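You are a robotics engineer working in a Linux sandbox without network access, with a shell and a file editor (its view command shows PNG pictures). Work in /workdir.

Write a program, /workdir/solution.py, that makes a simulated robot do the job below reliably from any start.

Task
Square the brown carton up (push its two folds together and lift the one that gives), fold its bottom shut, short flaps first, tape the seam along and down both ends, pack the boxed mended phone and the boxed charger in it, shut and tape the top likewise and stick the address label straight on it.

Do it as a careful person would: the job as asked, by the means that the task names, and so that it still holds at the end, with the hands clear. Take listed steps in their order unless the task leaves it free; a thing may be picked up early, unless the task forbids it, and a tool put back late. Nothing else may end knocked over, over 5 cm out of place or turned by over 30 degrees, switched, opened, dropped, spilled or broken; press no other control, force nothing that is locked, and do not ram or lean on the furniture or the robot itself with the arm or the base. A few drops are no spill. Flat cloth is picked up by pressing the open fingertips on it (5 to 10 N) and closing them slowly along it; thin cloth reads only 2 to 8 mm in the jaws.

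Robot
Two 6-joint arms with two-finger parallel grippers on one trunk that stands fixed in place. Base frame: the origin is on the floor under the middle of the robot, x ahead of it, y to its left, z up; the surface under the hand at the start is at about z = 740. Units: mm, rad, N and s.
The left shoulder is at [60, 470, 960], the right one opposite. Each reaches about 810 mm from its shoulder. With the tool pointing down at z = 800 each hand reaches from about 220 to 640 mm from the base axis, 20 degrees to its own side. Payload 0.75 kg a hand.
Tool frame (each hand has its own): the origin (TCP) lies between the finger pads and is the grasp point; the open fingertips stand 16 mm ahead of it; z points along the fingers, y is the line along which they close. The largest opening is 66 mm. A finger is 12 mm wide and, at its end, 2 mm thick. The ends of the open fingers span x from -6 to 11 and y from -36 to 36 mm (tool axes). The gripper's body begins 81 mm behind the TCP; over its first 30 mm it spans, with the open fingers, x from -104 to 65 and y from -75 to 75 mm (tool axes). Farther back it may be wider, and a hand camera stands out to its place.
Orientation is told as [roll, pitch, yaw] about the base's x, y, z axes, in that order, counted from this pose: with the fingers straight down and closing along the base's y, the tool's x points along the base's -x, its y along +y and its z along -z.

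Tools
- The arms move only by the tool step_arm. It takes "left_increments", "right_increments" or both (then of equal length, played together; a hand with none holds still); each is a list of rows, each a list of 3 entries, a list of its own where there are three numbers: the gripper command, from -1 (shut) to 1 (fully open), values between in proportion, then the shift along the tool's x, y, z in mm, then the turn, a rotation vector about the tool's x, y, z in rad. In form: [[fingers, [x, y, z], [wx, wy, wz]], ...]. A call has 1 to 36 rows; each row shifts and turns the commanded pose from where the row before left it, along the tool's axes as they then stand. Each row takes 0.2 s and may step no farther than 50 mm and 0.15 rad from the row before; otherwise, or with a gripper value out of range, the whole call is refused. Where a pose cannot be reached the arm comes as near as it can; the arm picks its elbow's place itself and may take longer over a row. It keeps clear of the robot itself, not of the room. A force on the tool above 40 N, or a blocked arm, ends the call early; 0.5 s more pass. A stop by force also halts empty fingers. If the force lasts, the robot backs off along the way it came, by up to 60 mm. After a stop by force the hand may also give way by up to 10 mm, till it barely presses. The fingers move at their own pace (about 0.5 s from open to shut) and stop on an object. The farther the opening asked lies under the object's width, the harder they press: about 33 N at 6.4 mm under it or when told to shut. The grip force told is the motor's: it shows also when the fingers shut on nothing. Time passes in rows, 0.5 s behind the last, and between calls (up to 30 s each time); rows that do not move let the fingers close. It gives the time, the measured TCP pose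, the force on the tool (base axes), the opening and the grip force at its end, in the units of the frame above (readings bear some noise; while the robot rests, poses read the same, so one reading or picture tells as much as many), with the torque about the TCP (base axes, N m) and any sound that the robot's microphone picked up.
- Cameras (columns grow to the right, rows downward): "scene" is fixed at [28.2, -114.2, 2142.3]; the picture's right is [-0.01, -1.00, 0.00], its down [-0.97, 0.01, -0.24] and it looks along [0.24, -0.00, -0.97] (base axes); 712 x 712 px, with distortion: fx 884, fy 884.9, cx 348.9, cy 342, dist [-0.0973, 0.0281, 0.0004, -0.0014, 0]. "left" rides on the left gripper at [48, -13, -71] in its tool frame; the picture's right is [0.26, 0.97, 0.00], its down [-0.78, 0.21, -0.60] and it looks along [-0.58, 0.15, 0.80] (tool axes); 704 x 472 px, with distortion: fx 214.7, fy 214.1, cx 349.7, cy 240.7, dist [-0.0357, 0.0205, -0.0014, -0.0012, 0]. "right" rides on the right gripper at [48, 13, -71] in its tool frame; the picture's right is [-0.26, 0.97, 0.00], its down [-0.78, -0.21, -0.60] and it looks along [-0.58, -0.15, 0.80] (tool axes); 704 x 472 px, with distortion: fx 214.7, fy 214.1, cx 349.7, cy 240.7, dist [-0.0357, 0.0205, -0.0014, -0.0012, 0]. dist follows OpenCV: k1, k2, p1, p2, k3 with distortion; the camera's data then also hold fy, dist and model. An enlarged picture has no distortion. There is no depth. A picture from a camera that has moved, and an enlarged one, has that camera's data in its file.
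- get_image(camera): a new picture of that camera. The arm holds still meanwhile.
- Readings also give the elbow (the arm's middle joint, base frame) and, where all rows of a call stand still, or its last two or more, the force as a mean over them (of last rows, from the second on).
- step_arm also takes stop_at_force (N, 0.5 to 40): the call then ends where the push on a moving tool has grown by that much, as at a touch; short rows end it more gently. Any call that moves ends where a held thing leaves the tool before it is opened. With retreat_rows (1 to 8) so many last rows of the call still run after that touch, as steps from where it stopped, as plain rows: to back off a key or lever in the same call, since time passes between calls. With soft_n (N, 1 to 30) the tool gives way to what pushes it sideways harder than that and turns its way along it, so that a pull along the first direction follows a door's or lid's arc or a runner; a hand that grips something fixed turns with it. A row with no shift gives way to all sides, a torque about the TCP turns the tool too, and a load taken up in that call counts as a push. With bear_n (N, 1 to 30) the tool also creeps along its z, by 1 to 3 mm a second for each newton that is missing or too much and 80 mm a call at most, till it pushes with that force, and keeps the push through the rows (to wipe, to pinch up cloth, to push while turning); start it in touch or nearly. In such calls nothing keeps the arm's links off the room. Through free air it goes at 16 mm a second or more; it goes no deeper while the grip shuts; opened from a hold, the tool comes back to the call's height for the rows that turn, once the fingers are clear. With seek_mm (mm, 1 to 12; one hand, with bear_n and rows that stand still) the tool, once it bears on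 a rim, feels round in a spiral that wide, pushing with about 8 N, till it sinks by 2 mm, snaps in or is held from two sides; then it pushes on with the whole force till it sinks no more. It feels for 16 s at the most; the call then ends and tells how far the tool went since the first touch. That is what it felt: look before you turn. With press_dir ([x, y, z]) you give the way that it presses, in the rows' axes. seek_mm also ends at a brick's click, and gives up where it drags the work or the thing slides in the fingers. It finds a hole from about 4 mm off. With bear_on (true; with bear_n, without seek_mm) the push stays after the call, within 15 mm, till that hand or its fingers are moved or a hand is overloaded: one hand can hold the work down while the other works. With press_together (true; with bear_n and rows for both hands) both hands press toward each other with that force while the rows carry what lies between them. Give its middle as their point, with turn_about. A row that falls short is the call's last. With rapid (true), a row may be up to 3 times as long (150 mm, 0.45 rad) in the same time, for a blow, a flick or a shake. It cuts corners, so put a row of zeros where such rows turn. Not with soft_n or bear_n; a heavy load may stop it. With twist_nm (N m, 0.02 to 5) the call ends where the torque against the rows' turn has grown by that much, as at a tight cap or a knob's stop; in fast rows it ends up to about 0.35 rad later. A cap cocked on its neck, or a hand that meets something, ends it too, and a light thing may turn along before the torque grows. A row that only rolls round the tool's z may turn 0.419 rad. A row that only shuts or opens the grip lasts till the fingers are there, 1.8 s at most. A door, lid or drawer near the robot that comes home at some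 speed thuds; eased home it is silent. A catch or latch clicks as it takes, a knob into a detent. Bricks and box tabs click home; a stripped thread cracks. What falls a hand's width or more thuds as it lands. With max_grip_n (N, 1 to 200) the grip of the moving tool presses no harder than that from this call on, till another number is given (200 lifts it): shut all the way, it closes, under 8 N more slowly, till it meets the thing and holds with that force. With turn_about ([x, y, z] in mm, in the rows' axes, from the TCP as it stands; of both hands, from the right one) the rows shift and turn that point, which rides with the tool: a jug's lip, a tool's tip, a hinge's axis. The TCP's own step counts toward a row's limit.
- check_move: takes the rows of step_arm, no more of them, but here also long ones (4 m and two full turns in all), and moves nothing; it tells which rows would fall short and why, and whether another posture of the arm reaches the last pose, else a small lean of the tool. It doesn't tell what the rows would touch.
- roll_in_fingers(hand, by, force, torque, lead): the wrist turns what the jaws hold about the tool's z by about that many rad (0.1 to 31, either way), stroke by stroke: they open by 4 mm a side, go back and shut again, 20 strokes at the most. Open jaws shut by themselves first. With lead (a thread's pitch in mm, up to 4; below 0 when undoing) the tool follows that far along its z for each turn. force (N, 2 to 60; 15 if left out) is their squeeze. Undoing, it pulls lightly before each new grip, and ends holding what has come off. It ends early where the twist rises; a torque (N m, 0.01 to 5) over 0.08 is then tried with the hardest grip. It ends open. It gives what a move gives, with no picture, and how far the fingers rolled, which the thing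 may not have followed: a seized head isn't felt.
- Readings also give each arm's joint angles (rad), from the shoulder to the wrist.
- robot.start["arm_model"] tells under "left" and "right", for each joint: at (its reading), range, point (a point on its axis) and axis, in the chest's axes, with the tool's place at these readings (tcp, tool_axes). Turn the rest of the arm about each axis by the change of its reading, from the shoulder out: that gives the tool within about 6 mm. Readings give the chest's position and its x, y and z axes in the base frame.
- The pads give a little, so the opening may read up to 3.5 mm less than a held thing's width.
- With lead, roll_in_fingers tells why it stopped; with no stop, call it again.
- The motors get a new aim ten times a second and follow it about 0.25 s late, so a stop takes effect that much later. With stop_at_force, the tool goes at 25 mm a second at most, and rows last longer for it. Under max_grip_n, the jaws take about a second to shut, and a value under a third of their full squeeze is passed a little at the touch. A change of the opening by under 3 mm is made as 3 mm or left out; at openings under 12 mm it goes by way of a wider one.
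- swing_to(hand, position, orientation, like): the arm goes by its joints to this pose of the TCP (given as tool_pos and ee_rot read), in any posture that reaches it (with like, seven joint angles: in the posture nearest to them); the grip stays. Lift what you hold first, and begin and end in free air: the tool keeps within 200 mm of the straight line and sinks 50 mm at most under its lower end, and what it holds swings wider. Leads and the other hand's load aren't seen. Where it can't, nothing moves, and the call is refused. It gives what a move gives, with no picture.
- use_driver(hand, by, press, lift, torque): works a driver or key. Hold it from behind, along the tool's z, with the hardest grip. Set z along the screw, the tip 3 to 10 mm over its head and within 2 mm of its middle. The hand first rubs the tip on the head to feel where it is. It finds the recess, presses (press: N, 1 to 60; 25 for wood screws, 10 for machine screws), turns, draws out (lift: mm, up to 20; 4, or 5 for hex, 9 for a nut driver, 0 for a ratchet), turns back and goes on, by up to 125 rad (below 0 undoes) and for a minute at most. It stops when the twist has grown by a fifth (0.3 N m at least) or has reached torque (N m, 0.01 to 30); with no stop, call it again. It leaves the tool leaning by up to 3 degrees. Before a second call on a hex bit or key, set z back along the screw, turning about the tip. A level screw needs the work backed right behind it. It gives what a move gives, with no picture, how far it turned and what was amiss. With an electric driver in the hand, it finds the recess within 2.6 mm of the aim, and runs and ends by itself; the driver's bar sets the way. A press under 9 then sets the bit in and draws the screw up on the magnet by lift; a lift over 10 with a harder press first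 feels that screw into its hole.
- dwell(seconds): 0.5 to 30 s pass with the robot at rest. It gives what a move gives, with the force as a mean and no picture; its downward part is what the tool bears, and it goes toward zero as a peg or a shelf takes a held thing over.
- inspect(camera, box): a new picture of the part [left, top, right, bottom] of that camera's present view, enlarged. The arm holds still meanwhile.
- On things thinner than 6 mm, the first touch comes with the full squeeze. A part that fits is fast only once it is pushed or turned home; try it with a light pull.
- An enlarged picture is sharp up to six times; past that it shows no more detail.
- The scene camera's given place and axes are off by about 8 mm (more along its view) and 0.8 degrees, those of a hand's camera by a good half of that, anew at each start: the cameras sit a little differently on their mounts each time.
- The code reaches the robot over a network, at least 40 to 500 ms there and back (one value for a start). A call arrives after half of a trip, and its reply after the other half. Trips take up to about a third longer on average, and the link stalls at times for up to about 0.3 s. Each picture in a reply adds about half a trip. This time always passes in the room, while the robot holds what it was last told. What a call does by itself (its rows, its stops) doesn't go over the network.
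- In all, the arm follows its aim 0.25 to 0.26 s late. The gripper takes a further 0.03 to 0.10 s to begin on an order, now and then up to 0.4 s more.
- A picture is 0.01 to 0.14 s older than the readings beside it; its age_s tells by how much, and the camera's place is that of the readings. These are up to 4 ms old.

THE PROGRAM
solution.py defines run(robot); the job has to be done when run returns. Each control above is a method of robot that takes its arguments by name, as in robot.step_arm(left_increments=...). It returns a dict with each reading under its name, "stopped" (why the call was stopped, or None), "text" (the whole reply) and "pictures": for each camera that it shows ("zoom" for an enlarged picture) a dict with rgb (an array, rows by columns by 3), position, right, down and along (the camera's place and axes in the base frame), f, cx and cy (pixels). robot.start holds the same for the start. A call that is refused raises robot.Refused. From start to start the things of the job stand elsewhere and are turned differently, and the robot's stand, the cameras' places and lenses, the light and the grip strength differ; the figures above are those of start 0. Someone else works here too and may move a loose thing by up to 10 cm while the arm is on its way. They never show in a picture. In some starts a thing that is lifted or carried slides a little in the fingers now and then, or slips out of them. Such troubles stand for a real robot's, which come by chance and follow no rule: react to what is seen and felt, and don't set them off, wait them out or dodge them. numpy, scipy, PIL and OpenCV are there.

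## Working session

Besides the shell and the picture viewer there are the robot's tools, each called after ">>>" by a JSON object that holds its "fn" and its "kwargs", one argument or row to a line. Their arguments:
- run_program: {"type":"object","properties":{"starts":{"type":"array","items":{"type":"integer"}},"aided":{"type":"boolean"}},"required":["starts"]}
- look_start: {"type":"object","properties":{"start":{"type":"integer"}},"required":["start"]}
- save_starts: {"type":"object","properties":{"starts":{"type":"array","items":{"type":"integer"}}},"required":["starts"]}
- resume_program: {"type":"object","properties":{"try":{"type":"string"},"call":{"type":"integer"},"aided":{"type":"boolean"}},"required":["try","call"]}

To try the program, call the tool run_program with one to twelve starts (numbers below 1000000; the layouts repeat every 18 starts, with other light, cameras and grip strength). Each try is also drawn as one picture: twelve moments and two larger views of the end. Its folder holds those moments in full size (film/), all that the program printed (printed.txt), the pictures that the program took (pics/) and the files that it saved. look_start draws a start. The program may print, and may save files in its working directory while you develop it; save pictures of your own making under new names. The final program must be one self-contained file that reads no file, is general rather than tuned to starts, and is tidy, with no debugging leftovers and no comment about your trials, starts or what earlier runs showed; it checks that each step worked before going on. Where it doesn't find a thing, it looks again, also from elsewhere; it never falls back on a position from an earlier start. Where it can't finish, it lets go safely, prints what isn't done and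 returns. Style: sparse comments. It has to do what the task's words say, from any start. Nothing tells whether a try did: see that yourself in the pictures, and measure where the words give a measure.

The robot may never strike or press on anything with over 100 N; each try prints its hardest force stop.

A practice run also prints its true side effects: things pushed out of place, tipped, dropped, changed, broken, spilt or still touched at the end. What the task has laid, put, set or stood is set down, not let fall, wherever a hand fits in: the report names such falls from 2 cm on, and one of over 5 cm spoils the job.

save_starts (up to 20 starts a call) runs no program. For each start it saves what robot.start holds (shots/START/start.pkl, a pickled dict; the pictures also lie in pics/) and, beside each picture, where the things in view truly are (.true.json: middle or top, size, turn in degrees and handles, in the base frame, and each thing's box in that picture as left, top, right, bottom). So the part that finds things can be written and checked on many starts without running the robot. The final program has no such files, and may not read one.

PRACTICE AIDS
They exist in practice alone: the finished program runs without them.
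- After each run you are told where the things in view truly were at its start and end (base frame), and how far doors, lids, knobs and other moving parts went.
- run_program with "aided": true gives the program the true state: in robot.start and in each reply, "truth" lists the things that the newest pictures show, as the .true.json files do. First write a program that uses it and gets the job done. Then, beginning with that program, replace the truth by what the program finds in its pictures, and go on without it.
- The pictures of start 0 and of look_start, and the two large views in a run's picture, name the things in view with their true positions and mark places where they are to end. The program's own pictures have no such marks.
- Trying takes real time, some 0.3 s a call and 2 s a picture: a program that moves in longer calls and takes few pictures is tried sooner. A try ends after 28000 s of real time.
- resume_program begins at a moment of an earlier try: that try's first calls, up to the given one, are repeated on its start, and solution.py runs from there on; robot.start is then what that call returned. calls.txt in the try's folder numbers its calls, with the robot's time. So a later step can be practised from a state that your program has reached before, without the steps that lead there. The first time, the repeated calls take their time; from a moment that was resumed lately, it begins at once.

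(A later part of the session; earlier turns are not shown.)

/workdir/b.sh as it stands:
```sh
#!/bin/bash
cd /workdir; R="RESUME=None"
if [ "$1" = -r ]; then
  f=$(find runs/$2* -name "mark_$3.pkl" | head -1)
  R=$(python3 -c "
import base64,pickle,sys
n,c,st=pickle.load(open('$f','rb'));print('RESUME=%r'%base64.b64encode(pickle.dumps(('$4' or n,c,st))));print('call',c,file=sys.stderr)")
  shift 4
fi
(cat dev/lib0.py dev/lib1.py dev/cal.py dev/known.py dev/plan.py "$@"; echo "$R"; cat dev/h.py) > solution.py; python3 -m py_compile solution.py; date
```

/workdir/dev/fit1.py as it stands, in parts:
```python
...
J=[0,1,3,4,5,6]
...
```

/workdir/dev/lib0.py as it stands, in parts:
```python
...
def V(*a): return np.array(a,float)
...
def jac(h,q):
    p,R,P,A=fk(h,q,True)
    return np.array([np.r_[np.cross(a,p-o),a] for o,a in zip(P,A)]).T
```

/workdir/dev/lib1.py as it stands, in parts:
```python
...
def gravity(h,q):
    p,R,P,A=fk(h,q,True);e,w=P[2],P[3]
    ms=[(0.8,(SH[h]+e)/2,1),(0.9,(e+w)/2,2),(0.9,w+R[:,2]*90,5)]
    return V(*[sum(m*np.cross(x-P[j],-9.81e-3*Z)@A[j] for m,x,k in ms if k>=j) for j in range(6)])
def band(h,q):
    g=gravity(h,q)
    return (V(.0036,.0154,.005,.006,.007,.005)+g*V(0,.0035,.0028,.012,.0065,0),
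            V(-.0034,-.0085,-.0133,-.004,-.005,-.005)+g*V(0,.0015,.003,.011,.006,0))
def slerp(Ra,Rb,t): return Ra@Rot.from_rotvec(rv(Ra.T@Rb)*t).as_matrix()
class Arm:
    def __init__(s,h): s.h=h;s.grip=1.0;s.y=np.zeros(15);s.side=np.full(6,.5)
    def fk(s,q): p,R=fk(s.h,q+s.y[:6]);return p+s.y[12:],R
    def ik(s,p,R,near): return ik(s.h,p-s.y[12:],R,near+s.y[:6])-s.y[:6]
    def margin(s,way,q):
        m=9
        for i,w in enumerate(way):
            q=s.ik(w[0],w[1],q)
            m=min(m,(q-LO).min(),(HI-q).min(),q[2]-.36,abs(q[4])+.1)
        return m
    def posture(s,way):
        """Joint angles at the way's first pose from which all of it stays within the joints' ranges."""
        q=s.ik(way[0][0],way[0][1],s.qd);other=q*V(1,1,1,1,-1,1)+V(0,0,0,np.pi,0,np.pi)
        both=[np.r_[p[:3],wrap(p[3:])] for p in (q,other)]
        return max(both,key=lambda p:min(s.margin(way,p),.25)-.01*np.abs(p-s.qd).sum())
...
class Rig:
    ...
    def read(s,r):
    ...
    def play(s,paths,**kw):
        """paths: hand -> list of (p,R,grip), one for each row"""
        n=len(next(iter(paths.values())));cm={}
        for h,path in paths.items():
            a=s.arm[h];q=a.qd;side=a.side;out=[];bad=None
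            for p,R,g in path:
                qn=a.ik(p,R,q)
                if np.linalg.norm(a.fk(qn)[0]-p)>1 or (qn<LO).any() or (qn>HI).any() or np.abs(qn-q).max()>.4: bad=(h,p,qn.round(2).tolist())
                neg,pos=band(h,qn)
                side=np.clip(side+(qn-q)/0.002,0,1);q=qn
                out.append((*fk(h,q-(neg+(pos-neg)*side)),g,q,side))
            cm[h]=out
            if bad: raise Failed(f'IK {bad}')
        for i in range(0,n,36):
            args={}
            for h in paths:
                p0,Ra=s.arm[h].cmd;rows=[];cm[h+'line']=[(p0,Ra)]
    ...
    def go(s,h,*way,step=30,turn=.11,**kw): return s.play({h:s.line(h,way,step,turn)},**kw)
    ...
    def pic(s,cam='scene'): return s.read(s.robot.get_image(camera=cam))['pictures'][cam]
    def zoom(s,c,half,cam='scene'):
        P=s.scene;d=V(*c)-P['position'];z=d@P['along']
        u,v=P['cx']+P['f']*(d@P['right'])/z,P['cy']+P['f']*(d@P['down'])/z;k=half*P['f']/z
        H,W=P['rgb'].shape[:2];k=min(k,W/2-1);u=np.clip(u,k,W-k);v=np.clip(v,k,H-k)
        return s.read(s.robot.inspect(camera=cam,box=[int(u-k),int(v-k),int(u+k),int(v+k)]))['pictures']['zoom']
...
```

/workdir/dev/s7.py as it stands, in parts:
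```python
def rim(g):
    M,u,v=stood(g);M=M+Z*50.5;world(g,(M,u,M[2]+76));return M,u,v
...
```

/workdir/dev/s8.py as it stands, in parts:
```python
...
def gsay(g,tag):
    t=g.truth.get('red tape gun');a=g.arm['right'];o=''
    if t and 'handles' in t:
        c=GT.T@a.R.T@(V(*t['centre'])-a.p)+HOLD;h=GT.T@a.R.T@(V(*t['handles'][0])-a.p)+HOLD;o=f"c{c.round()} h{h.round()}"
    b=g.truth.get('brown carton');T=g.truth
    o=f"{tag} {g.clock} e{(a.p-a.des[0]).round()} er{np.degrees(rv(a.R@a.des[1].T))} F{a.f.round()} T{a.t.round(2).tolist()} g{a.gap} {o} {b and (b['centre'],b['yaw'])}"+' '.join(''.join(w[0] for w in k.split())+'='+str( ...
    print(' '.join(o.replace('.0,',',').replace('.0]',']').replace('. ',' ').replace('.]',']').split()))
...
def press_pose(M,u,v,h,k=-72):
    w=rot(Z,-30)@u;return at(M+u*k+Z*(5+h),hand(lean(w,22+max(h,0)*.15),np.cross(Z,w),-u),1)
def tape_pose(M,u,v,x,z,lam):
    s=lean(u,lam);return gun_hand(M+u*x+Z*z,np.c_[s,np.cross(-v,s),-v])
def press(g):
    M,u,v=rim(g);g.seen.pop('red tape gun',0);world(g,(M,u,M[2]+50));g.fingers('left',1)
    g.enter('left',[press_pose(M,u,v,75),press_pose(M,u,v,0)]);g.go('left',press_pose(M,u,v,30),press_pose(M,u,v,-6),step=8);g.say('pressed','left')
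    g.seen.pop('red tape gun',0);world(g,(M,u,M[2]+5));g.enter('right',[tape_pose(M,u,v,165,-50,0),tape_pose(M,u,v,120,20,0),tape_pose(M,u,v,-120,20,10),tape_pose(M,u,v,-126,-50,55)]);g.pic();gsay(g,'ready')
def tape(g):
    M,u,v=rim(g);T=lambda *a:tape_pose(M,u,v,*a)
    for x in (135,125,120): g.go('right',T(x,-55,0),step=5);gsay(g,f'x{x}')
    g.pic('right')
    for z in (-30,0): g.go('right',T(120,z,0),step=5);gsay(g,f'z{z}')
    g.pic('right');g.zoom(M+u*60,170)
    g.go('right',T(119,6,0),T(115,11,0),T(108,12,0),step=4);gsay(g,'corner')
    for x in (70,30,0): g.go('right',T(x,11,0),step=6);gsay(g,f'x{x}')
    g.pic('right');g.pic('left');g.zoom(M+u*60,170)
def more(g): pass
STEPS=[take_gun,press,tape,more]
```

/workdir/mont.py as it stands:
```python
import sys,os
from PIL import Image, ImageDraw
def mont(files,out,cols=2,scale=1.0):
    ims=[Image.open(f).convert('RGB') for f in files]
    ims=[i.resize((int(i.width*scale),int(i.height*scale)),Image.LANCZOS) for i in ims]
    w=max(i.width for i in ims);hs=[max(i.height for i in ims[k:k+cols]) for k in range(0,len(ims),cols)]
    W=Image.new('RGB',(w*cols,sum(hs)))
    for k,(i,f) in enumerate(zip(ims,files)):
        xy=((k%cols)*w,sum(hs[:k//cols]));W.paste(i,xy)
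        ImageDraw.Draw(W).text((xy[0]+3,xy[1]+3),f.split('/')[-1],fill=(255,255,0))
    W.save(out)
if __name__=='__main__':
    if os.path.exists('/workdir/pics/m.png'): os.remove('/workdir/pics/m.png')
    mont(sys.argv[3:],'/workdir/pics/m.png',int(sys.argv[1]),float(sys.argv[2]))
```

>>> {"fn": "resume_program", "kwargs": {
  "try": "037_start17",
  "call": 109,
  "aided": true
}}

```text
start 17: the program ran to its end; ended at 333 s after 24 calls; force stops 0; side effects: ship carton back bottom is still touched; ship carton front bottom is still touched; ship gun is still touched; picture: runs/038_start17/film.png
truly, at the start (base frame, mm): brown carton middle [435.0, -138.0, 742.0], turned -92.0 degrees; boxed mended phone middle [252.0, 91.0, 765.0], turned -98.0 degrees; brown carton inside top [390.0, -136.0, 818.0], turned -92.0 degrees; boxed charger middle [347.0, 77.0, 755.0], turned 167.0 degrees; address label middle [523.0, 110.0, 815.0], turned -62.0 degrees; brown carton back wall middle [430.0, -288.0, 751.0], turned to 178.0 degrees (shut 90.0, open 0.0); brown carton back bottom flap middle [341.0, -285.0, 751.0], turned to 0.0 degrees (shut 90.0, open 0.0); brown carton back top flap middle [518.0, -291.0, 751.0], turned to 0.0 degrees (shut 90.0, open 0.0); brown carton front bottom flap middle [346.0, -135.0, 742.0], turned to 0.0 degrees (shut 90.0, open 0.0); brown carton left wall middle [436.0, -103.0, 748.0], turned to 2.0 degrees (shut 90.0, open 0.0); brown carton left bottom flap middle [351.0, -100.0, 748.0], turned to 0.0 degrees (shut 90.0, open 0.0); brown carton front top flap middle [523.0, -141.0, 742.0], turned to 0.0 degrees (shut 90.0, open 0.0); brown carton left top flap middle [521.0, -106.0, 748.0],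 turned to 0.0 degrees (shut 90.0, open 0.0); label feeder middle [546.0, 122.0, 777.0], turned -62.0 degrees; red tape gun middle [394.0, -521.0, 769.0], turned 10.0 degrees; leaflet middle [716.0, -282.0, 873.0], turned -97.0 degrees
truly, at the end (base frame, mm): brown carton middle [380.0, -166.0, 866.0], turned -1.0 degrees; boxed mended phone middle [273.0, 216.0, 765.0], turned 0.0 degrees; brown carton inside top [381.0, -90.0, 911.0], turned -1.0 degrees; boxed charger middle [401.0, 220.0, 755.0], turned 180.0 degrees; address label middle [524.0, 110.0, 815.0], turned -62.0 degrees; brown carton left bottom flap middle [310.0, -90.0, 911.0], turned to 93.2 degrees (shut 90.0, open 0.0); red tape gun middle [573.0, -90.0, 941.0], turned 176.0 degrees; brown carton front bottom flap middle [380.0, -129.0, 925.0], turned to 78.0 degrees (shut 90.0, open 0.0); brown carton left wall middle [272.0, -88.0, 866.0], turned to 87.4 degrees (shut 90.0, open 0.0); brown carton back bottom flap middle [388.0, -51.0, 923.0], turned to 80.9 degrees (shut 90.0, open 0.0); brown carton right bottom flap middle [458.0, -89.0, 911.0], turned to 93.3 degrees (shut 90.0, open 0.0); brown carton right wall middle [496.0, -91.0, 866.0], turned to 87.4 degrees (shut 90.0, open 0.0); brown carton back wall middle [388.0, -13.0, 866.0], turned to 92.6 degrees (shut 90.0, open 0.0); brown carton left top flap middle [273.0, -88.0, 782.0], turned to 1.2 degrees (shut 90.0, open 0.0); brown carton front top flap middle [380.0, -166.0, 778.0], turned to 0.6 degrees (shut 90.0, open 0.0); brown carton back top flap middle [388.0, -14.0, 778.0], turned to 1.4 degrees (shut 90.0, open 0.0)
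truly, parts that move: brown carton back wall turns from 90 (shut) to 0 (open) degrees: 178 at the start, 88.4 to 178 on the way, 92.6 at the end; brown carton back bottom flap turns from 90 (shut) to 0 (open) degrees: 0 at the start, 0 to 90.4 on the way, 80.9 at the end; brown carton back top flap turns from 90 (shut) to 0 (open) degrees: 0 at the start, -0.2 to 1.8 on the way, 1.4 at the end; brown carton front bottom flap turns from 90 (shut) to 0 (open) degrees: 0 at the start, -0.5 to 90.4 on the way, 78 at the end; brown carton left wall turns from 90 (shut) to 0 (open) degrees: 2 at the start, 2 to 91.6 on the way, 87.4 at the end; brown carton left bottom flap turns from 90 (shut) to 0 (open) degrees: 0 at the start, 0 to 153.7 on the way, 93.2 at the end; brown carton front top flap turns from 90 (shut) to 0 (open) degrees: 0 at the start, -0.2 to 3.3 on the way, 0.6 at the end; brown carton left top flap turns from 90 (shut) to 0 (open) degrees: 0 at the start, 0 to 1.3 on the way, 1.2 at the end
at 296.6 e[-1 1 -0] er[0.2 0.1 0.3] F[2 0 2] T[0.04, 0.12, 0.01] g66.0 c[154 16 0] h[61 -1 0] ([380, -167, 866], -1.0)bbf=53.3 fbf=53.3
shut 298.0 e[-1 -0 -1] er[-0 0 0.4] F[ 1 -2 11] T[0.01, -0.15, 0.03] g21.6 c[155 16 1] h[61 -1 1] ([380, -167, 866], -1.0)bbf=53.3 fbf=53.3
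30 300.6 e[-1 -0 -2] er[-0.6 0.5 -0.1] F[-6 3 -3] T[-0.18, 0.19, 0.01] g21.7 c[154 17 1] h[61 -0 3] ([380, -167, 866], -1.0)bbf=53.3 fbf=53.3 lw=87.4
75 302.9 e[-2 -1 -3] er[-0.4 1.4 0.1] F[ 1 -0 -2] T[-0.16, 0.26, -0.03] g21.7 c[154 20 0] h[61 2 2] ([380, -167, 866], -1.0)bbf=53.3 fbf=53.3 lw=87.4
up 307.7 e[ 1 -1 -7] er[-0.3 1.2 0.2] F[ 1 -2 -9] T[0.05, 0.17, 0.18] g21.7 c[154 19 -4] h[60 3 2] ([380, -167, 866], -1.0)bbf=53.3 fbf=53.3 lw=87.4
pressed t=325.4 |l [313,-92,929] e[0,-3,13] F[-4,10,4] g65.6 | box[380,-166,866] y-1 t90 | bbf=80.7 btf=1.6 fbf=78.3 lbf=93.2 lw=87.4 rbf=93.3 rw=87.4
ready 329.7 e[ -0 1 -15] er[-1 1.3 -0.2] F[-4 0 -2] T[0, 0.13, -0.14] g21.7 c[154 18 -3] h[60 1 2] ([380, -166, 866], -1.0)bbf=81.2 fbf=78.4 lw=87.4
STOP stopped in row 7 (right hand): the arm was blocked; the commanded pose is now the measured one
FAILED stopped in row 7 (right hand): the arm was blocked; the commanded pose is now the measured one
```

```bash
cd /workdir && tail -9 runs/038*/calls.txt; ls runs/038*/film runs/038*/pics | tr '\n' ' '
```

```text
125 319.9 s step_arm
126 321.2 s step_arm
127 322.3 s swing_to
128 325.4 s step_arm
129 328.6 s step_arm
130 329.7 s swing_to
131 330.0 s get_image
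132 330.5 s get_image
133 333.2 s step_arm
runs/038_start17/film: 00_150s.png 01_169s.png 02_178s.png 03_219s.png 04_246s.png 05_260s.png 06_288s.png 07_288s.png 08_308s.png 09_329s.png 10_330s.png 11_333s.png  runs/038_start17/pics: 142_zoom.json 142_zoom.png 143_scene.json 143_scene.png 144_scene.json 144_scene.png 154_scene.json 154_scene.png 155_right.json 155_right.png 156_scene.json 156_scene.png 166_scene.json 166_scene.png 167_scene.json 167_scene.png 
```

View /workdir/runs/038_start17/film.png

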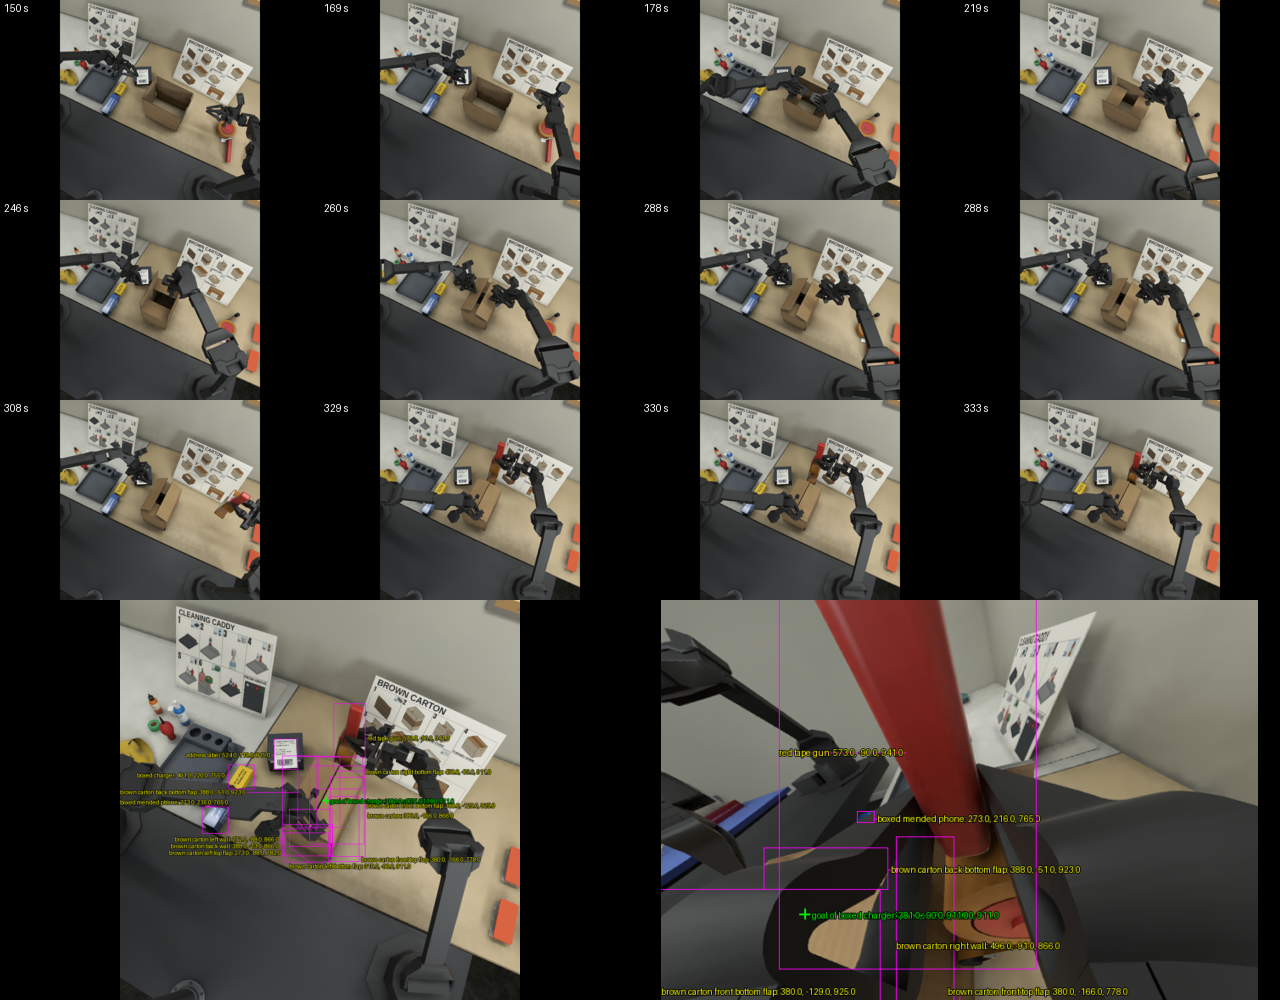

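```bash
cd /workdir && cat > dev/e12.py <<'E'
def js(g,tag):
    a=g.arm['right'];qc=ik('right',*a.cmd,a.q);J=jac('right',a.q)
    print(tag,'q',a.q.round(2).tolist(),'q-qc',((a.q-qc)*1000).round().astype(int).tolist(),'tau',(J[2]*-4.3e-3).round(2).tolist(),'e',(a.p-a.des[0]).round(),'raw-cmd',(a.raw[0]-a.cmd[0]).round(),'F',a.f.round())
def probe(g):
    M,u,v=rim(g);T=lambda *a:tape_pose(M,u,v,*a);js(g,'0')
    for w in ((165,-30),(165,0),(165,40),(150,40),(120,40),(80,40),(120,40),(165,40),(165,0)):
        try: r=g.go('right',T(*w,0),step=10)
        except Failed: print(g.last['text'][:900])
        js(g,w)
STEPS=[probe,tape]
E
./b.sh -r 038 tape probe dev/s1.py dev/s3.py dev/s4.py dev/s5.py dev/s7.py dev/s8.py dev/e12.py
```

```text
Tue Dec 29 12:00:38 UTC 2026call 131
```

>>> {"fn": "resume_program", "kwargs": {
  "try": "038_start17",
  "call": 131,
  "aided": true
}}

```text
start 17: the program ran to its end; ended at 369 s after 27 calls; force stops 0; side effects: ship carton back bottom is still touched; ship carton front bottom is still touched; ship gun is still touched; picture: runs/039_start17/film.png
truly, at the start (base frame, mm): brown carton middle [435.0, -138.0, 742.0], turned -92.0 degrees; boxed mended phone middle [252.0, 91.0, 765.0], turned -98.0 degrees; brown carton inside top [390.0, -136.0, 818.0], turned -92.0 degrees; boxed charger middle [347.0, 77.0, 755.0], turned 167.0 degrees; address label middle [523.0, 110.0, 815.0], turned -62.0 degrees; brown carton back wall middle [430.0, -288.0, 751.0], turned to 178.0 degrees (shut 90.0, open 0.0); brown carton back bottom flap middle [341.0, -285.0, 751.0], turned to 0.0 degrees (shut 90.0, open 0.0); brown carton back top flap middle [518.0, -291.0, 751.0], turned to 0.0 degrees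 (shut 90.0, open 0.0); brown carton front bottom flap middle [346.0, -135.0, 742.0], turned to 0.0 degrees (shut 90.0, open 0.0); brown carton left wall middle [436.0, -103.0, 748.0], turned to 2.0 degrees (shut 90.0, open 0.0); brown carton left bottom flap middle [351.0, -100.0, 748.0], turned to 0.0 degrees (shut 90.0, open 0.0); brown carton front top flap middle [523.0, -141.0, 742.0], turned to 0.0 degrees (shut 90.0, open 0.0); brown carton left top flap middle [521.0, -106.0, 748.0], turned to 0.0 degrees (shut 90.0, open 0.0); label feeder middle [546.0, 122.0, 777.0], turned -62.0 degrees; red tape gun middle [394.0, -521.0, 769.0], turned 10.0 degrees; leaflet middle [716.0, -282.0, 873.0], turned -97.0 degrees
truly, at the end (base frame, mm): brown carton middle [358.0, -168.0, 866.0], turned 0.0 degrees; boxed mended phone middle [273.0, 216.0, 765.0], turned 0.0 degrees; brown carton inside top [358.0, -91.0, 911.0], turned 0.0 degrees; boxed charger middle [401.0, 220.0, 755.0], turned 180.0 degrees; address label middle [524.0, 110.0, 815.0], turned -62.0 degrees; brown carton left bottom flap middle [287.0, -92.0, 911.0], turned to 93.2 degrees (shut 90.0, open 0.0); brown carton front bottom flap middle [358.0, -130.0, 923.0], turned to 81.7 degrees (shut 90.0, open 0.0); brown carton back bottom flap middle [363.0, -52.0, 920.0], turned to 85.0 degrees (shut 90.0, open 0.0); red tape gun middle [465.0, -96.0, 1072.0], turned 3.0 degrees; brown carton left wall middle [249.0, -90.0, 866.0], turned to 88.1 degrees (shut 90.0, open 0.0); brown carton back wall middle [364.0, -14.0, 866.0], turned to 91.9 degrees (shut 90.0, open 0.0); brown carton right bottom flap middle [434.0, -90.0, 911.0], turned to 93.1 degrees (shut 90.0, open 0.0); brown carton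 left top flap middle [250.0, -90.0, 782.0], turned to 1.1 degrees (shut 90.0, open 0.0); brown carton right wall middle [472.0, -92.0, 866.0], turned to 88.1 degrees (shut 90.0, open 0.0); brown carton front top flap middle [358.0, -167.0, 778.0], turned to 1.1 degrees (shut 90.0, open 0.0); brown carton right top flap middle [472.0, -92.0, 782.0], turned to 0.0 degrees (shut 90.0, open 0.0)
truly, parts that move: brown carton back wall turns from 90 (shut) to 0 (open) degrees: 178 at the start, 91.9 to 178 on the way, 91.9 at the end; brown carton back bottom flap turns from 90 (shut) to 0 (open) degrees: 0 at the start, 0 to 85.1 on the way, 85 at the end; brown carton back top flap turns from 90 (shut) to 0 (open) degrees: 0 at the start, 0 to 1.6 on the way, 0.2 at the end; brown carton front bottom flap turns from 90 (shut) to 0 (open) degrees: 0 at the start, 0 to 81.7 on the way, 81.7 at the end; brown carton left wall turns from 90 (shut) to 0 (open) degrees: 2 at the start, 2 to 88.1 on the way, 88.1 at the end; brown carton left bottom flap turns from 90 (shut) to 0 (open) degrees: 0 at the start, 0 to 93.2 on the way, 93.2 at the end; brown carton front top flap turns from 90 (shut) to 0 (open) degrees: 0 at the start, 0 to 1.7 on the way, 1.1 at the end; brown carton left top flap turns from 90 (shut) to 0 (open) degrees: 0 at the start, 0 to 1.2 on the way, 1.1 at the end
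 -20.] raw-cmd [ 12.   2. -49.] F [-1. -0. -6.]
(150, 40) q [0.32, 0.72, 0.92, 1.61, 1.23, 1.53] q-qc [-4, 67, 10, -20, 3, 3] tau [-0.0, 2.61, 1.57, -0.81, -0.06, -0.0] e [  4.   1. -17.] raw-cmd [ 13.   2. -48.] F [13.  4. -4.]
(120, 40) q [0.34, 0.6, 1.12, 1.64, 1.22, 1.44] q-qc [-5, 73, -6, -21, 8, 10] tau [-0.0, 2.51, 1.57, -0.8, -0.14, 0.0] e [  5.   1. -15.] raw-cmd [ 13.   3. -44.] F [10.  3. -5.]
(80, 40) q [0.38, 0.45, 1.36, 1.68, 1.19, 1.33] q-qc [-3, 58, 5, -22, -2, 10] tau [-0.0, 2.38, 1.58, -0.77, -0.23, -0.0] e [  3.   1. -12.] raw-cmd [ 11.   3. -37.] F [ 9.  4. -4.]
(120, 40) q [0.34, 0.58, 1.12, 1.63, 1.22, 1.44] q-qc [1, 14, 14, -19, -4, 5] tau [-0.0, 2.5, 1.58, -0.8, -0.13, -0.0] e [ 2. -1. -7.] raw-cmd [  2.   1. -17.] F [-9. -3. -6.]
(165, 40) q [0.31, 0.78, 0.77, 1.58, 1.24, 1.61] q-qc [4, 10, 27, -12, -10, 0] tau [-0.0, 2.66, 1.57, -0.81, 0.01, -0.0] e [ 2.  0. -8.] raw-cmd [  3.   3. -18.] F [-12.  -4.  -6.]
(165, 0) q [0.31, 0.79, 0.89, 1.62, 1.25, 1.47] q-qc [2, 15, 4, -24, -8, 10] tau [-0.0, 2.66, 1.56, -0.81, -0.1, 0.0] e [  2.  -0. -10.] raw-cmd [  2.   2. -15.] F [ 1.  0. -2.]
x135 350.6 e[ 0 0 -15] er[-0.9 1.5 0.2] F[10 3 -6] T[-0.09, 0.06, -0.08] g21.7 c[156 18 -2] h[62 1 1] ([380, -166, 866], -1.0)bbf=82.7 fbf=80.2 lw=87.4
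x125 352.1 e[ 2 -1 -14] er[-1.1 0.7 -0.2] F[12 2 -6] T[-0.02, -0.07, 0.16] g21.7 c[156 18 -2] h[62 1 2] ([380, -166, 866], -1.0)bbf=82.7 fbf=80.3 lw=87.4
x120 353.1 e[ 4 -2 -14] er[-1 0 -0.3] F[13 2 -6] T[-0.01, -0.35, 0.09] g21.7 c[155 18 -2] h[61 1 2] ([380, -166, 866], -1.0)bbf=82.8 fbf=80.4 lw=87.4
z-30 355.5 e[ 5 -2 -14] er[-1.1 0.1 -0.3] F[ 3 -1 -8] T[0.1, -0.32, 0.08] g21.7 c[155 18 -2] h[62 1 1] ([380, -166, 866], -1.0)bbf=82.9 fbf=80.5 lw=87.4
z0 357.8 e[ 5 -0 -15] er[-1 0.4 -0.5] F[ 3 -1 -7] T[0.1, -0.23, 0.1] g21.7 c[156 18 -2] h[62 1 1] ([380, -166, 866], -1.0)bbf=83.0 fbf=80.6 lw=87.4
corner 360.9 e[ 8 -3 -13] er[-1.2 -1.2 -1 ] F[14 3 -5] T[-0.01, -0.65, 0.08] g21.7 c[156 19 -2] h[62 -0 1] ([380, -166, 866], -1.0)bbf=83.1 fbf=80.7 lw=87.4
x70 363.2 e[ 9 -5 -11] er[-1.1 -2.3 -1 ] F[16 3 -6] T[-0.01, -0.94, 0.08] g24.0 c[154 27 -2] h[65 -8 1] ([379, -166, 867], 0.0)bbf=83.8 fbf=81.0 lw=87.4
x30 365.5 e[ 11 -7 -10] er[-1 -3.5 -1.5] F[16 2 -5] T[-0.07, -1.26, 0.23] g26.8 c[152 33 -2] h[ 69 -13 2] ([374, -167, 868], 1.0)bbf=85.0 fbf=81.7 lw=87.4
x0 367.4 e[ 9 -6 -2] er[-0.4 -4.4 -1.5] F[12 2 -1] T[-0.17, -1.29, 0.09] g28.2 c[151 35 -2] h[ 71 -15 2] ([358, -168, 866], 0.0)bbf=85.1 fbf=81.7 lw=87.9
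```

```bash
cd /workdir && head -c 3000 runs/039*/printed.txt | cut -c1-700; ls runs/039*/pics | tr '\n' ' '
```

```text
0 q [0.32, 0.83, 1.0, 1.67, 1.25, 1.32] q-qc [3, 10, 21, -6, -10, -5] tau [-0.0, 2.66, 1.53, -0.78, -0.24, 0.0] e [ -0.   1. -15.] raw-cmd [ -0.   2. -15.] F [-4.  0. -2.]
(165, -30) q [0.32, 0.83, 0.95, 1.66, 1.25, 1.38] q-qc [-3, 70, 23, -9, 2, -3] tau [-0.0, 2.67, 1.54, -0.79, -0.19, -0.0] e [  2.   1. -17.] raw-cmd [  8.   1. -54.] F [ 1.  0. -7.]
(165, 0) q [0.32, 0.81, 0.88, 1.63, 1.24, 1.47] q-qc [-3, 70, 18, -12, 2, 2] tau [-0.0, 2.67, 1.56, -0.81, -0.11, -0.0] e [  3.   1. -15.] raw-cmd [ 11.   2. -52.] F [ 1. -1. -8.]
(165, 40) q [0.32, 0.79, 0.78, 1.59, 1.24, 1.59] q-qc [-3, 55, 37, -9, 0, -14] tau [-0.0, 2.67, 1.57, -0.81, -0.01, 0.0] e [  4.   1. -20.] raw-cmd [ 12.   2. -49.] F [-1. -0. -6.]
(150, 40) q [0.32, 0.72, 0.92, 1.61, 1.23, 1.53] q-qc [-4, 67, 10, -20, 3, 3] tau [-0.0, 2.61, 1.57, -0.81, -0.06, -0.0] e [  4.   1. -17.] raw-cmd [ 13.   2. -48.] F [13.  4. -4.]
(120, 40) q [0.34, 0.6, 1.12, 1.64, 1.22, 1.44] q-qc [-5, 73, -6, -21, 8, 10] tau [-0.0, 2.51, 1.57, -0.8, -0.14, 0.0] e [  5.   1. -15.] raw-cmd [ 13.   3. -44.] F [10.  3. -5.]
(80, 40) q [0.38, 0.45, 1.36, 1.68, 1.19, 1.33] q-qc [-3, 58, 5, -22, -2, 10] tau [-0.0, 2.38, 1.58, -0.77, -0.23, -0.0] e [  3.   1. -12.] raw-cmd [ 11.   3. -37.] F [ 9.  4. -4.]
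(120, 40) q [0.34, 0.58, 1.12, 1.63, 1.22, 1.44] q-qc [1, 14, 14, -19, -4, 5] tau [-0.0, 2.5, 1.58, -0.8, -0.13, -0.0] e [ 2. -1. -7.] raw-cmd [  2.   1. -17.] F [-9. -3. -6.]
(165, 40) q [0.31, 0.78, 0.77, 1.58, 1.24, 1.61] q-qc [4, 10, 27, -12, -10, 0] tau [-0.0, 2.66, 1.57, -0.81, 0.01, -0.0] e [ 2.  0. -8.] raw-cmd [  3.   3. -18.] F [-12.  -4.  -6.]
(165, 0) q [0.31, 0.79, 0.89, 1.62, 1.25, 1.47] q-qc [2, 15, 4, -24, -8, 10] tau [-0.0, 2.66, 1.56, -0.81, -0.1, 0.0] e [  2.  -0. -10.] raw-cmd [  2.   2. -15.] F [ 1.  0. -2.]
x135 350.6 e[ 0 0 -15] er[-0.9 1.5 0.2] F[10 3 -6] T[-0.09, 0.06, -0.08] g21.7 c[156 18 -2] h[62 1 1] ([380, -166, 866], -1.0)bbf=82.7 fbf=80.2 lw=87.4
x125 352.1 e[ 2 -1 -14] er[-1.1 0.7 -0.2] F[12 2 -6] T[-0.02, -0.07, 0.16] g21.7 c[156 18 -2] h[62 1 2] ([380, -166, 866], -1.0)bbf=82.7 fbf=80.3 lw=87.4
x120 353.1 e[ 4 -2 -14] er[-1 0 -0.3] F[13 2 -6] T[-0.01, -0.35, 0.09] g21.7 c[155 18 -2] h[61 1 2] ([380, -166, 866], -1.0)bbf=82.8 fbf=80.4 lw=87.4
z-30 355.5 e[ 5 -2 -14] er[-1.1 0.1 -0.3] F[ 3 -1 -8] T[0.1, -0.32, 0.08] g21.7 c[155 18 -2] h[62 1 1] ([380, -166, 866], -1.0)bbf=82.9 fbf=80.5 lw=87.4
z0 357.8 e[ 5 -0 -15] er[-1 0.4 -0.5] F[ 3 -1 -7] T[0.1, -0.23, 0.1] g21.7 c[156 18 -2] h[62 1 1] ([380, -166, 866], -1.0)bbf=83.0 fbf=80.6 lw=87.4
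corner 360.9 e[ 8 -3 -13] er[-1.2 -1.2 -1 ] F[14 3 -5] T[-0.01, -0.65, 0.08] g21.7 c[156 19 -2] h[62 -0 1] ([380, -166, 866], -1.0)bbf=83.1 fbf=80.7 lw=87.4
x70 363.2 e[ 9 -5 -11] er[-1.1 -2.3 -1 ] F[16 3 -6] T[-0.01, -0.94, 0.08] g24.0 c[154 27 -2] h[65 -8 1] ([379, -166, 867], 0.0)bbf=83.8 fbf=81.0 lw=87.4
x30 365.5 e[ 11 -7 -10] er[-1 -3.5 -1.5] F[16 2 -5] T[-0.07, -1.26, 0.23] g26.8 c[152 33 -2] h[ 69 -13 2] ([374, -167, 868], 1.0)bbf=85.0 fbf=
168_scene.json 168_scene.png 169_scene.json 169_scene.png 170_scene.json 170_scene.png 180_scene.json 180_scene.png 184_right.json 184_right.png 187_right.json 187_right.png 188_zoom.json 188_zoom.png 194_right.json 194_right.png 195_left.json 195_left.png 196_zoom.json 196_zoom.png 
```

```bash
cd /workdir && python3 mont.py 3 0.75 runs/039*/pics/{188_zoom,196_zoom,184_right,187_right,194_right,195_left}.png
```

```text
(no output)
```

View /workdir/pics/m.png

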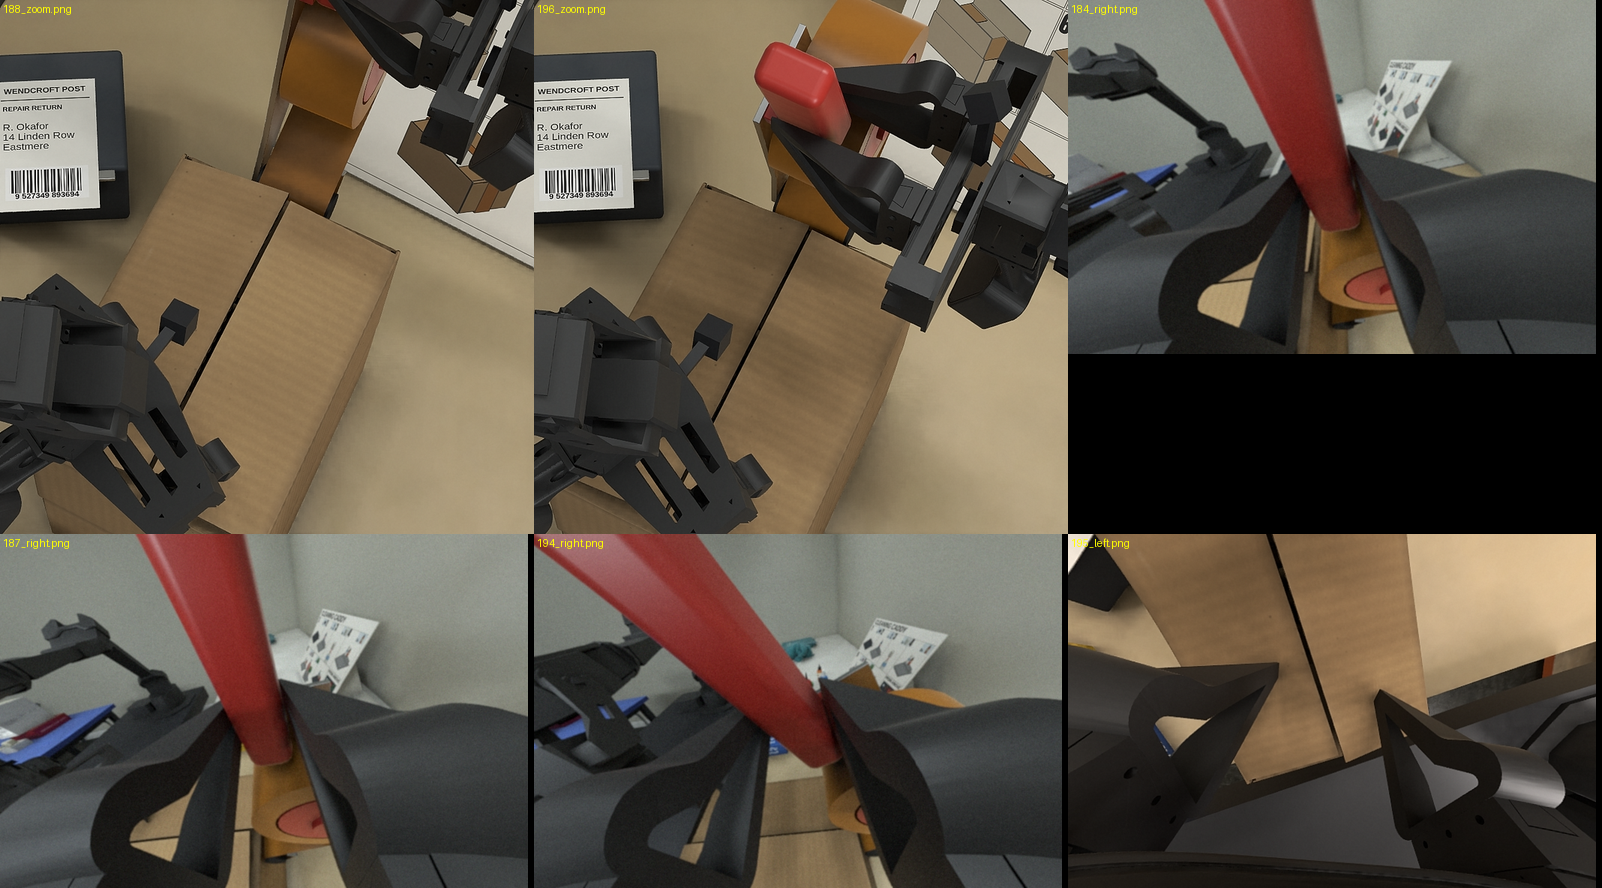

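```bash
cd /workdir
python3 - <<'E'
s=open('dev/lib1.py').read()
s=s.replace("""def band(h,q):
    g=gravity(h,q)
    return (V(.0036,.0154,.005,.006,.007,.005)+g*V(0,.0035,.0028,.012,.0065,0),
            V(-.0034,-.0085,-.0133,-.004,-.005,-.005)+g*V(0,.0015,.003,.011,.006,0))""","""def band(h,q,weight=0):
    g=gravity(h,q);w=jac(h,q)[2]*-weight/1000
    return (V(.0036,.0154,.005,.006,.007,.005)+g*V(0,.0035,.0028,.012,.0065,0)+w*V(0,.0075,.005,.009,.01,0),
            V(-.0034,-.0085,-.0133,-.004,-.005,-.005)+g*V(0,.0015,.003,.011,.006,0)+w*V(0,.002,.003,.012,.01,0))""")
s=s.replace("neg,pos=band(h,qn)","neg,pos=band(h,qn,a.weight)").replace("class Arm:\n","class Arm:\n    weight=0\n")
open('dev/lib1.py','w').write(s)
s=open('dev/s8.py').read()
s=s.replace("press_pose(M,u,v,-6),step=8)","press_pose(M,u,v,-20),step=8)").replace("def press(g):\n","def press(g):\n    g.arm['right'].weight=4.3\n")
s=s.replace("tape_pose(M,u,v,165,-50,0)","tape_pose(M,u,v,150,-25,0)")
s=s[:s.index('def tape(g)')]+'''def tape(g):
    M,u,v=rim(g);T=lambda *a:tape_pose(M,u,v,*a)
    for x in (140,121): g.go('right',T(x,-55,0),step=10);gsay(g,f'x{x}')
    for z in (-25,0): g.go('right',T(121,z,0),step=10);gsay(g,f'z{z}')
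    g.go('right',T(120,10,0),T(116,16,0),step=6);gsay(g,'corner')
    g.go('right',T(108,16,0),T(98,12,0),step=6);gsay(g,'over');g.zoom(M+u*60,130)
    for x in (60,20): g.go('right',T(x,10,0),step=10);gsay(g,f'x{x}')
    g.pic('right');g.pic('left');g.zoom(M+u*60,130)
def more(g): pass
STEPS=[take_gun,press,tape,more]
'''
open('dev/s8.py','w').write(s)
E
./b.sh -r 038 press press dev/s1.py dev/s3.py dev/s4.py dev/s5.py dev/s7.py dev/s8.py
```

```text
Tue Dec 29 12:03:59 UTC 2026call 121
```

>>> {"fn": "resume_program", "kwargs": {
  "try": "038_start17",
  "call": 121,
  "aided": true
}}

```text
start 17: the program ran to its end; ended at 353 s after 25 calls; force stops 0; side effects: ship carton back bottom is still touched; ship carton front bottom is still touched; ship gun is still touched; picture: runs/040_start17/film.png
truly, at the start (base frame, mm): brown carton middle [435.0, -138.0, 742.0], turned -92.0 degrees; boxed mended phone middle [252.0, 91.0, 765.0], turned -98.0 degrees; brown carton inside top [390.0, -136.0, 818.0], turned -92.0 degrees; boxed charger middle [347.0, 77.0, 755.0], turned 167.0 degrees; address label middle [523.0, 110.0, 815.0], turned -62.0 degrees; brown carton back wall middle [430.0, -288.0, 751.0], turned to 178.0 degrees (shut 90.0, open 0.0); brown carton back bottom flap middle [341.0, -285.0, 751.0], turned to 0.0 degrees (shut 90.0, open 0.0); brown carton back top flap middle [518.0, -291.0, 751.0], turned to 0.0 degrees (shut 90.0, open 0.0); brown carton front bottom flap middle [346.0, -135.0, 742.0], turned to 0.0 degrees (shut 90.0, open 0.0); brown carton left wall middle [436.0, -103.0, 748.0], turned to 2.0 degrees (shut 90.0, open 0.0); brown carton left bottom flap middle [351.0, -100.0, 748.0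], turned to 0.0 degrees (shut 90.0, open 0.0); brown carton front top flap middle [523.0, -141.0, 742.0], turned to 0.0 degrees (shut 90.0, open 0.0); brown carton left top flap middle [521.0, -106.0, 748.0], turned to 0.0 degrees (shut 90.0, open 0.0); label feeder middle [546.0, 122.0, 777.0], turned -62.0 degrees; red tape gun middle [394.0, -521.0, 769.0], turned 10.0 degrees; leaflet middle [716.0, -282.0, 873.0], turned -97.0 degrees
truly, at the end (base frame, mm): brown carton middle [380.0, -169.0, 866.0], turned -1.0 degrees; boxed mended phone middle [273.0, 216.0, 765.0], turned 0.0 degrees; brown carton inside top [381.0, -92.0, 911.0], turned -1.0 degrees; boxed charger middle [401.0, 220.0, 755.0], turned 180.0 degrees; address label middle [524.0, 110.0, 815.0], turned -62.0 degrees; brown carton left bottom flap middle [310.0, -93.0, 911.0], turned to 93.2 degrees (shut 90.0, open 0.0); red tape gun middle [455.0, -93.0, 1074.0], turned 95.0 degrees; brown carton left wall middle [272.0, -91.0, 866.0], turned to 87.4 degrees (shut 90.0, open 0.0); brown carton front bottom flap middle [380.0, -131.0, 918.0], turned to 88.5 degrees (shut 90.0, open 0.0); brown carton back bottom flap middle [388.0, -54.0, 917.0], turned to 90.4 degrees (shut 90.0, open 0.0); brown carton back wall middle [388.0, -16.0, 866.0], turned to 92.6 degrees (shut 90.0, open 0.0); brown carton right bottom flap middle [458.0, -92.0, 911.0], turned to 93.3 degrees (shut 90.0, open 0.0); brown carton left top flap middle [273.0, -91.0, 782.0], turned to 1.2 degrees (shut 90.0, open 0.0); brown carton front top flap middle [380.0, -167.0, 778.0], turned to 2.8 degrees (shut 90.0, open 0.0); brown carton right wall middle [496.0, -93.0, 866.0], turned to 87.4 degrees (shut 90.0, open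 0.0); brown carton right top flap middle [496.0, -94.0, 782.0], turned to 0.0 degrees (shut 90.0, open 0.0)
truly, parts that move: brown carton back wall turns from 90 (shut) to 0 (open) degrees: 178 at the start, 92.6 to 178 on the way, 92.6 at the end; brown carton back bottom flap turns from 90 (shut) to 0 (open) degrees: 0 at the start, 0 to 90.4 on the way, 90.4 at the end; brown carton back top flap turns from 90 (shut) to 0 (open) degrees: 0 at the start, -0.6 to 1.3 on the way, -0.6 at the end; brown carton front bottom flap turns from 90 (shut) to 0 (open) degrees: 0 at the start, 0 to 88.8 on the way, 88.5 at the end; brown carton left wall turns from 90 (shut) to 0 (open) degrees: 2 at the start, 2 to 87.4 on the way, 87.4 at the end; brown carton left bottom flap turns from 90 (shut) to 0 (open) degrees: 0 at the start, 0 to 93.2 on the way, 93.2 at the end; brown carton front top flap turns from 90 (shut) to 0 (open) degrees: 0 at the start, 0 to 2.8 on the way, 2.8 at the end; brown carton left top flap turns from 90 (shut) to 0 (open) degrees: 0 at the start, 0 to 1.2 on the way, 1.2 at the end
pressed t=326.2 |l [313,-95,920] e[0,-5,18] F[-5,11,11] g65.2 | box[380,-168,866] y-1 t90 | bbf=90.4 fbf=88.8 ftf=2 lbf=93.2 lw=87.4 rbf=93.3
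ready 336.1 e[ 1 0 -12] er[-0.9 0.9 0.3] F[ 0 1 -2] T[0.06, 0.14, 0.02] g21.7 c[152 17 -1] h[58 1 0] ([380, -169, 866], -1.0)bbf=90.4 fbf=88.3 lw=87.4
x140 339.0 e[-0 -0 1] er[ 0.3 -0 0.2] F[ 9 4 -6] T[-0.11, 0.08, -0.12] g21.7 c[151 18 -1] h[58 1 0] ([380, -169, 866], -1.0)bbf=90.4 fbf=88.3 lw=87.4
x121 340.3 e[ 2 -1 -1] er[ 0.1 -0.6 -0 ] F[10 4 -6] T[-0.04, -0.07, 0.17] g21.7 c[151 18 -1] h[58 1 -0] ([380, -169, 866], -1.0)bbf=90.4 fbf=88.3 lw=87.4
z-25 341.8 e[ 2 -0 0] er[-0 -0.7 -0.2] F[ 2 -0 -8] T[0.09, -0.1, 0.13] g21.7 c[151 17 -1] h[58 1 -0] ([380, -169, 866], -1.0)bbf=90.4 fbf=88.3 lw=87.4
z0 343.3 e[ 1 -0 1] er[-0 -0.2 -0.1] F[ 1 -0 -8] T[0.06, 0.07, 0.11] g21.7 c[152 17 -1] h[58 1 -0] ([380, -169, 866], -1.0)bbf=90.4 fbf=88.3 lw=87.4
corner 345.0 e[ 0 -0 -2] er[-0 0.2 -0 ] F[11 3 -4] T[0.09, 0.08, 0.14] g21.7 c[152 18 -1] h[58 0 -0] ([380, -169, 866], -1.0)bbf=90.4 fbf=88.3 lw=87.4
over 346.7 e[1 0 2] er[ 0 0.4 -0.2] F[10 3 -5] T[-0.08, 0.12, 0.11] g21.7 c[151 18 -1] h[57 0 0] ([380, -169, 866], -1.0)bbf=90.4 fbf=88.4 lw=87.4
x60 348.9 e[ 1 -0 4] er[0.2 0.1 0.1] F[ 9 2 -4] T[0.01, 0.08, 0.17] g21.7 c[152 18 -1] h[58 1 -0] ([380, -169, 866], -1.0)bbf=90.4 fbf=88.5 lw=87.4
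x20 350.8 e[ 0 -0 4] er[ 0.2 -0.1 -0.1] F[ 8 2 -4] T[-0.05, 0.11, 0.12] g21.7 c[152 18 -1] h[58 -0 0] ([380, -169, 866], -1.0)bbf=90.4 fbf=88.6 lw=87.4
```

```bash
cd /workdir && python3 mont.py 2 1 $(ls runs/040*/pics/*.png | tail -4)
```

```text
(no output)
```

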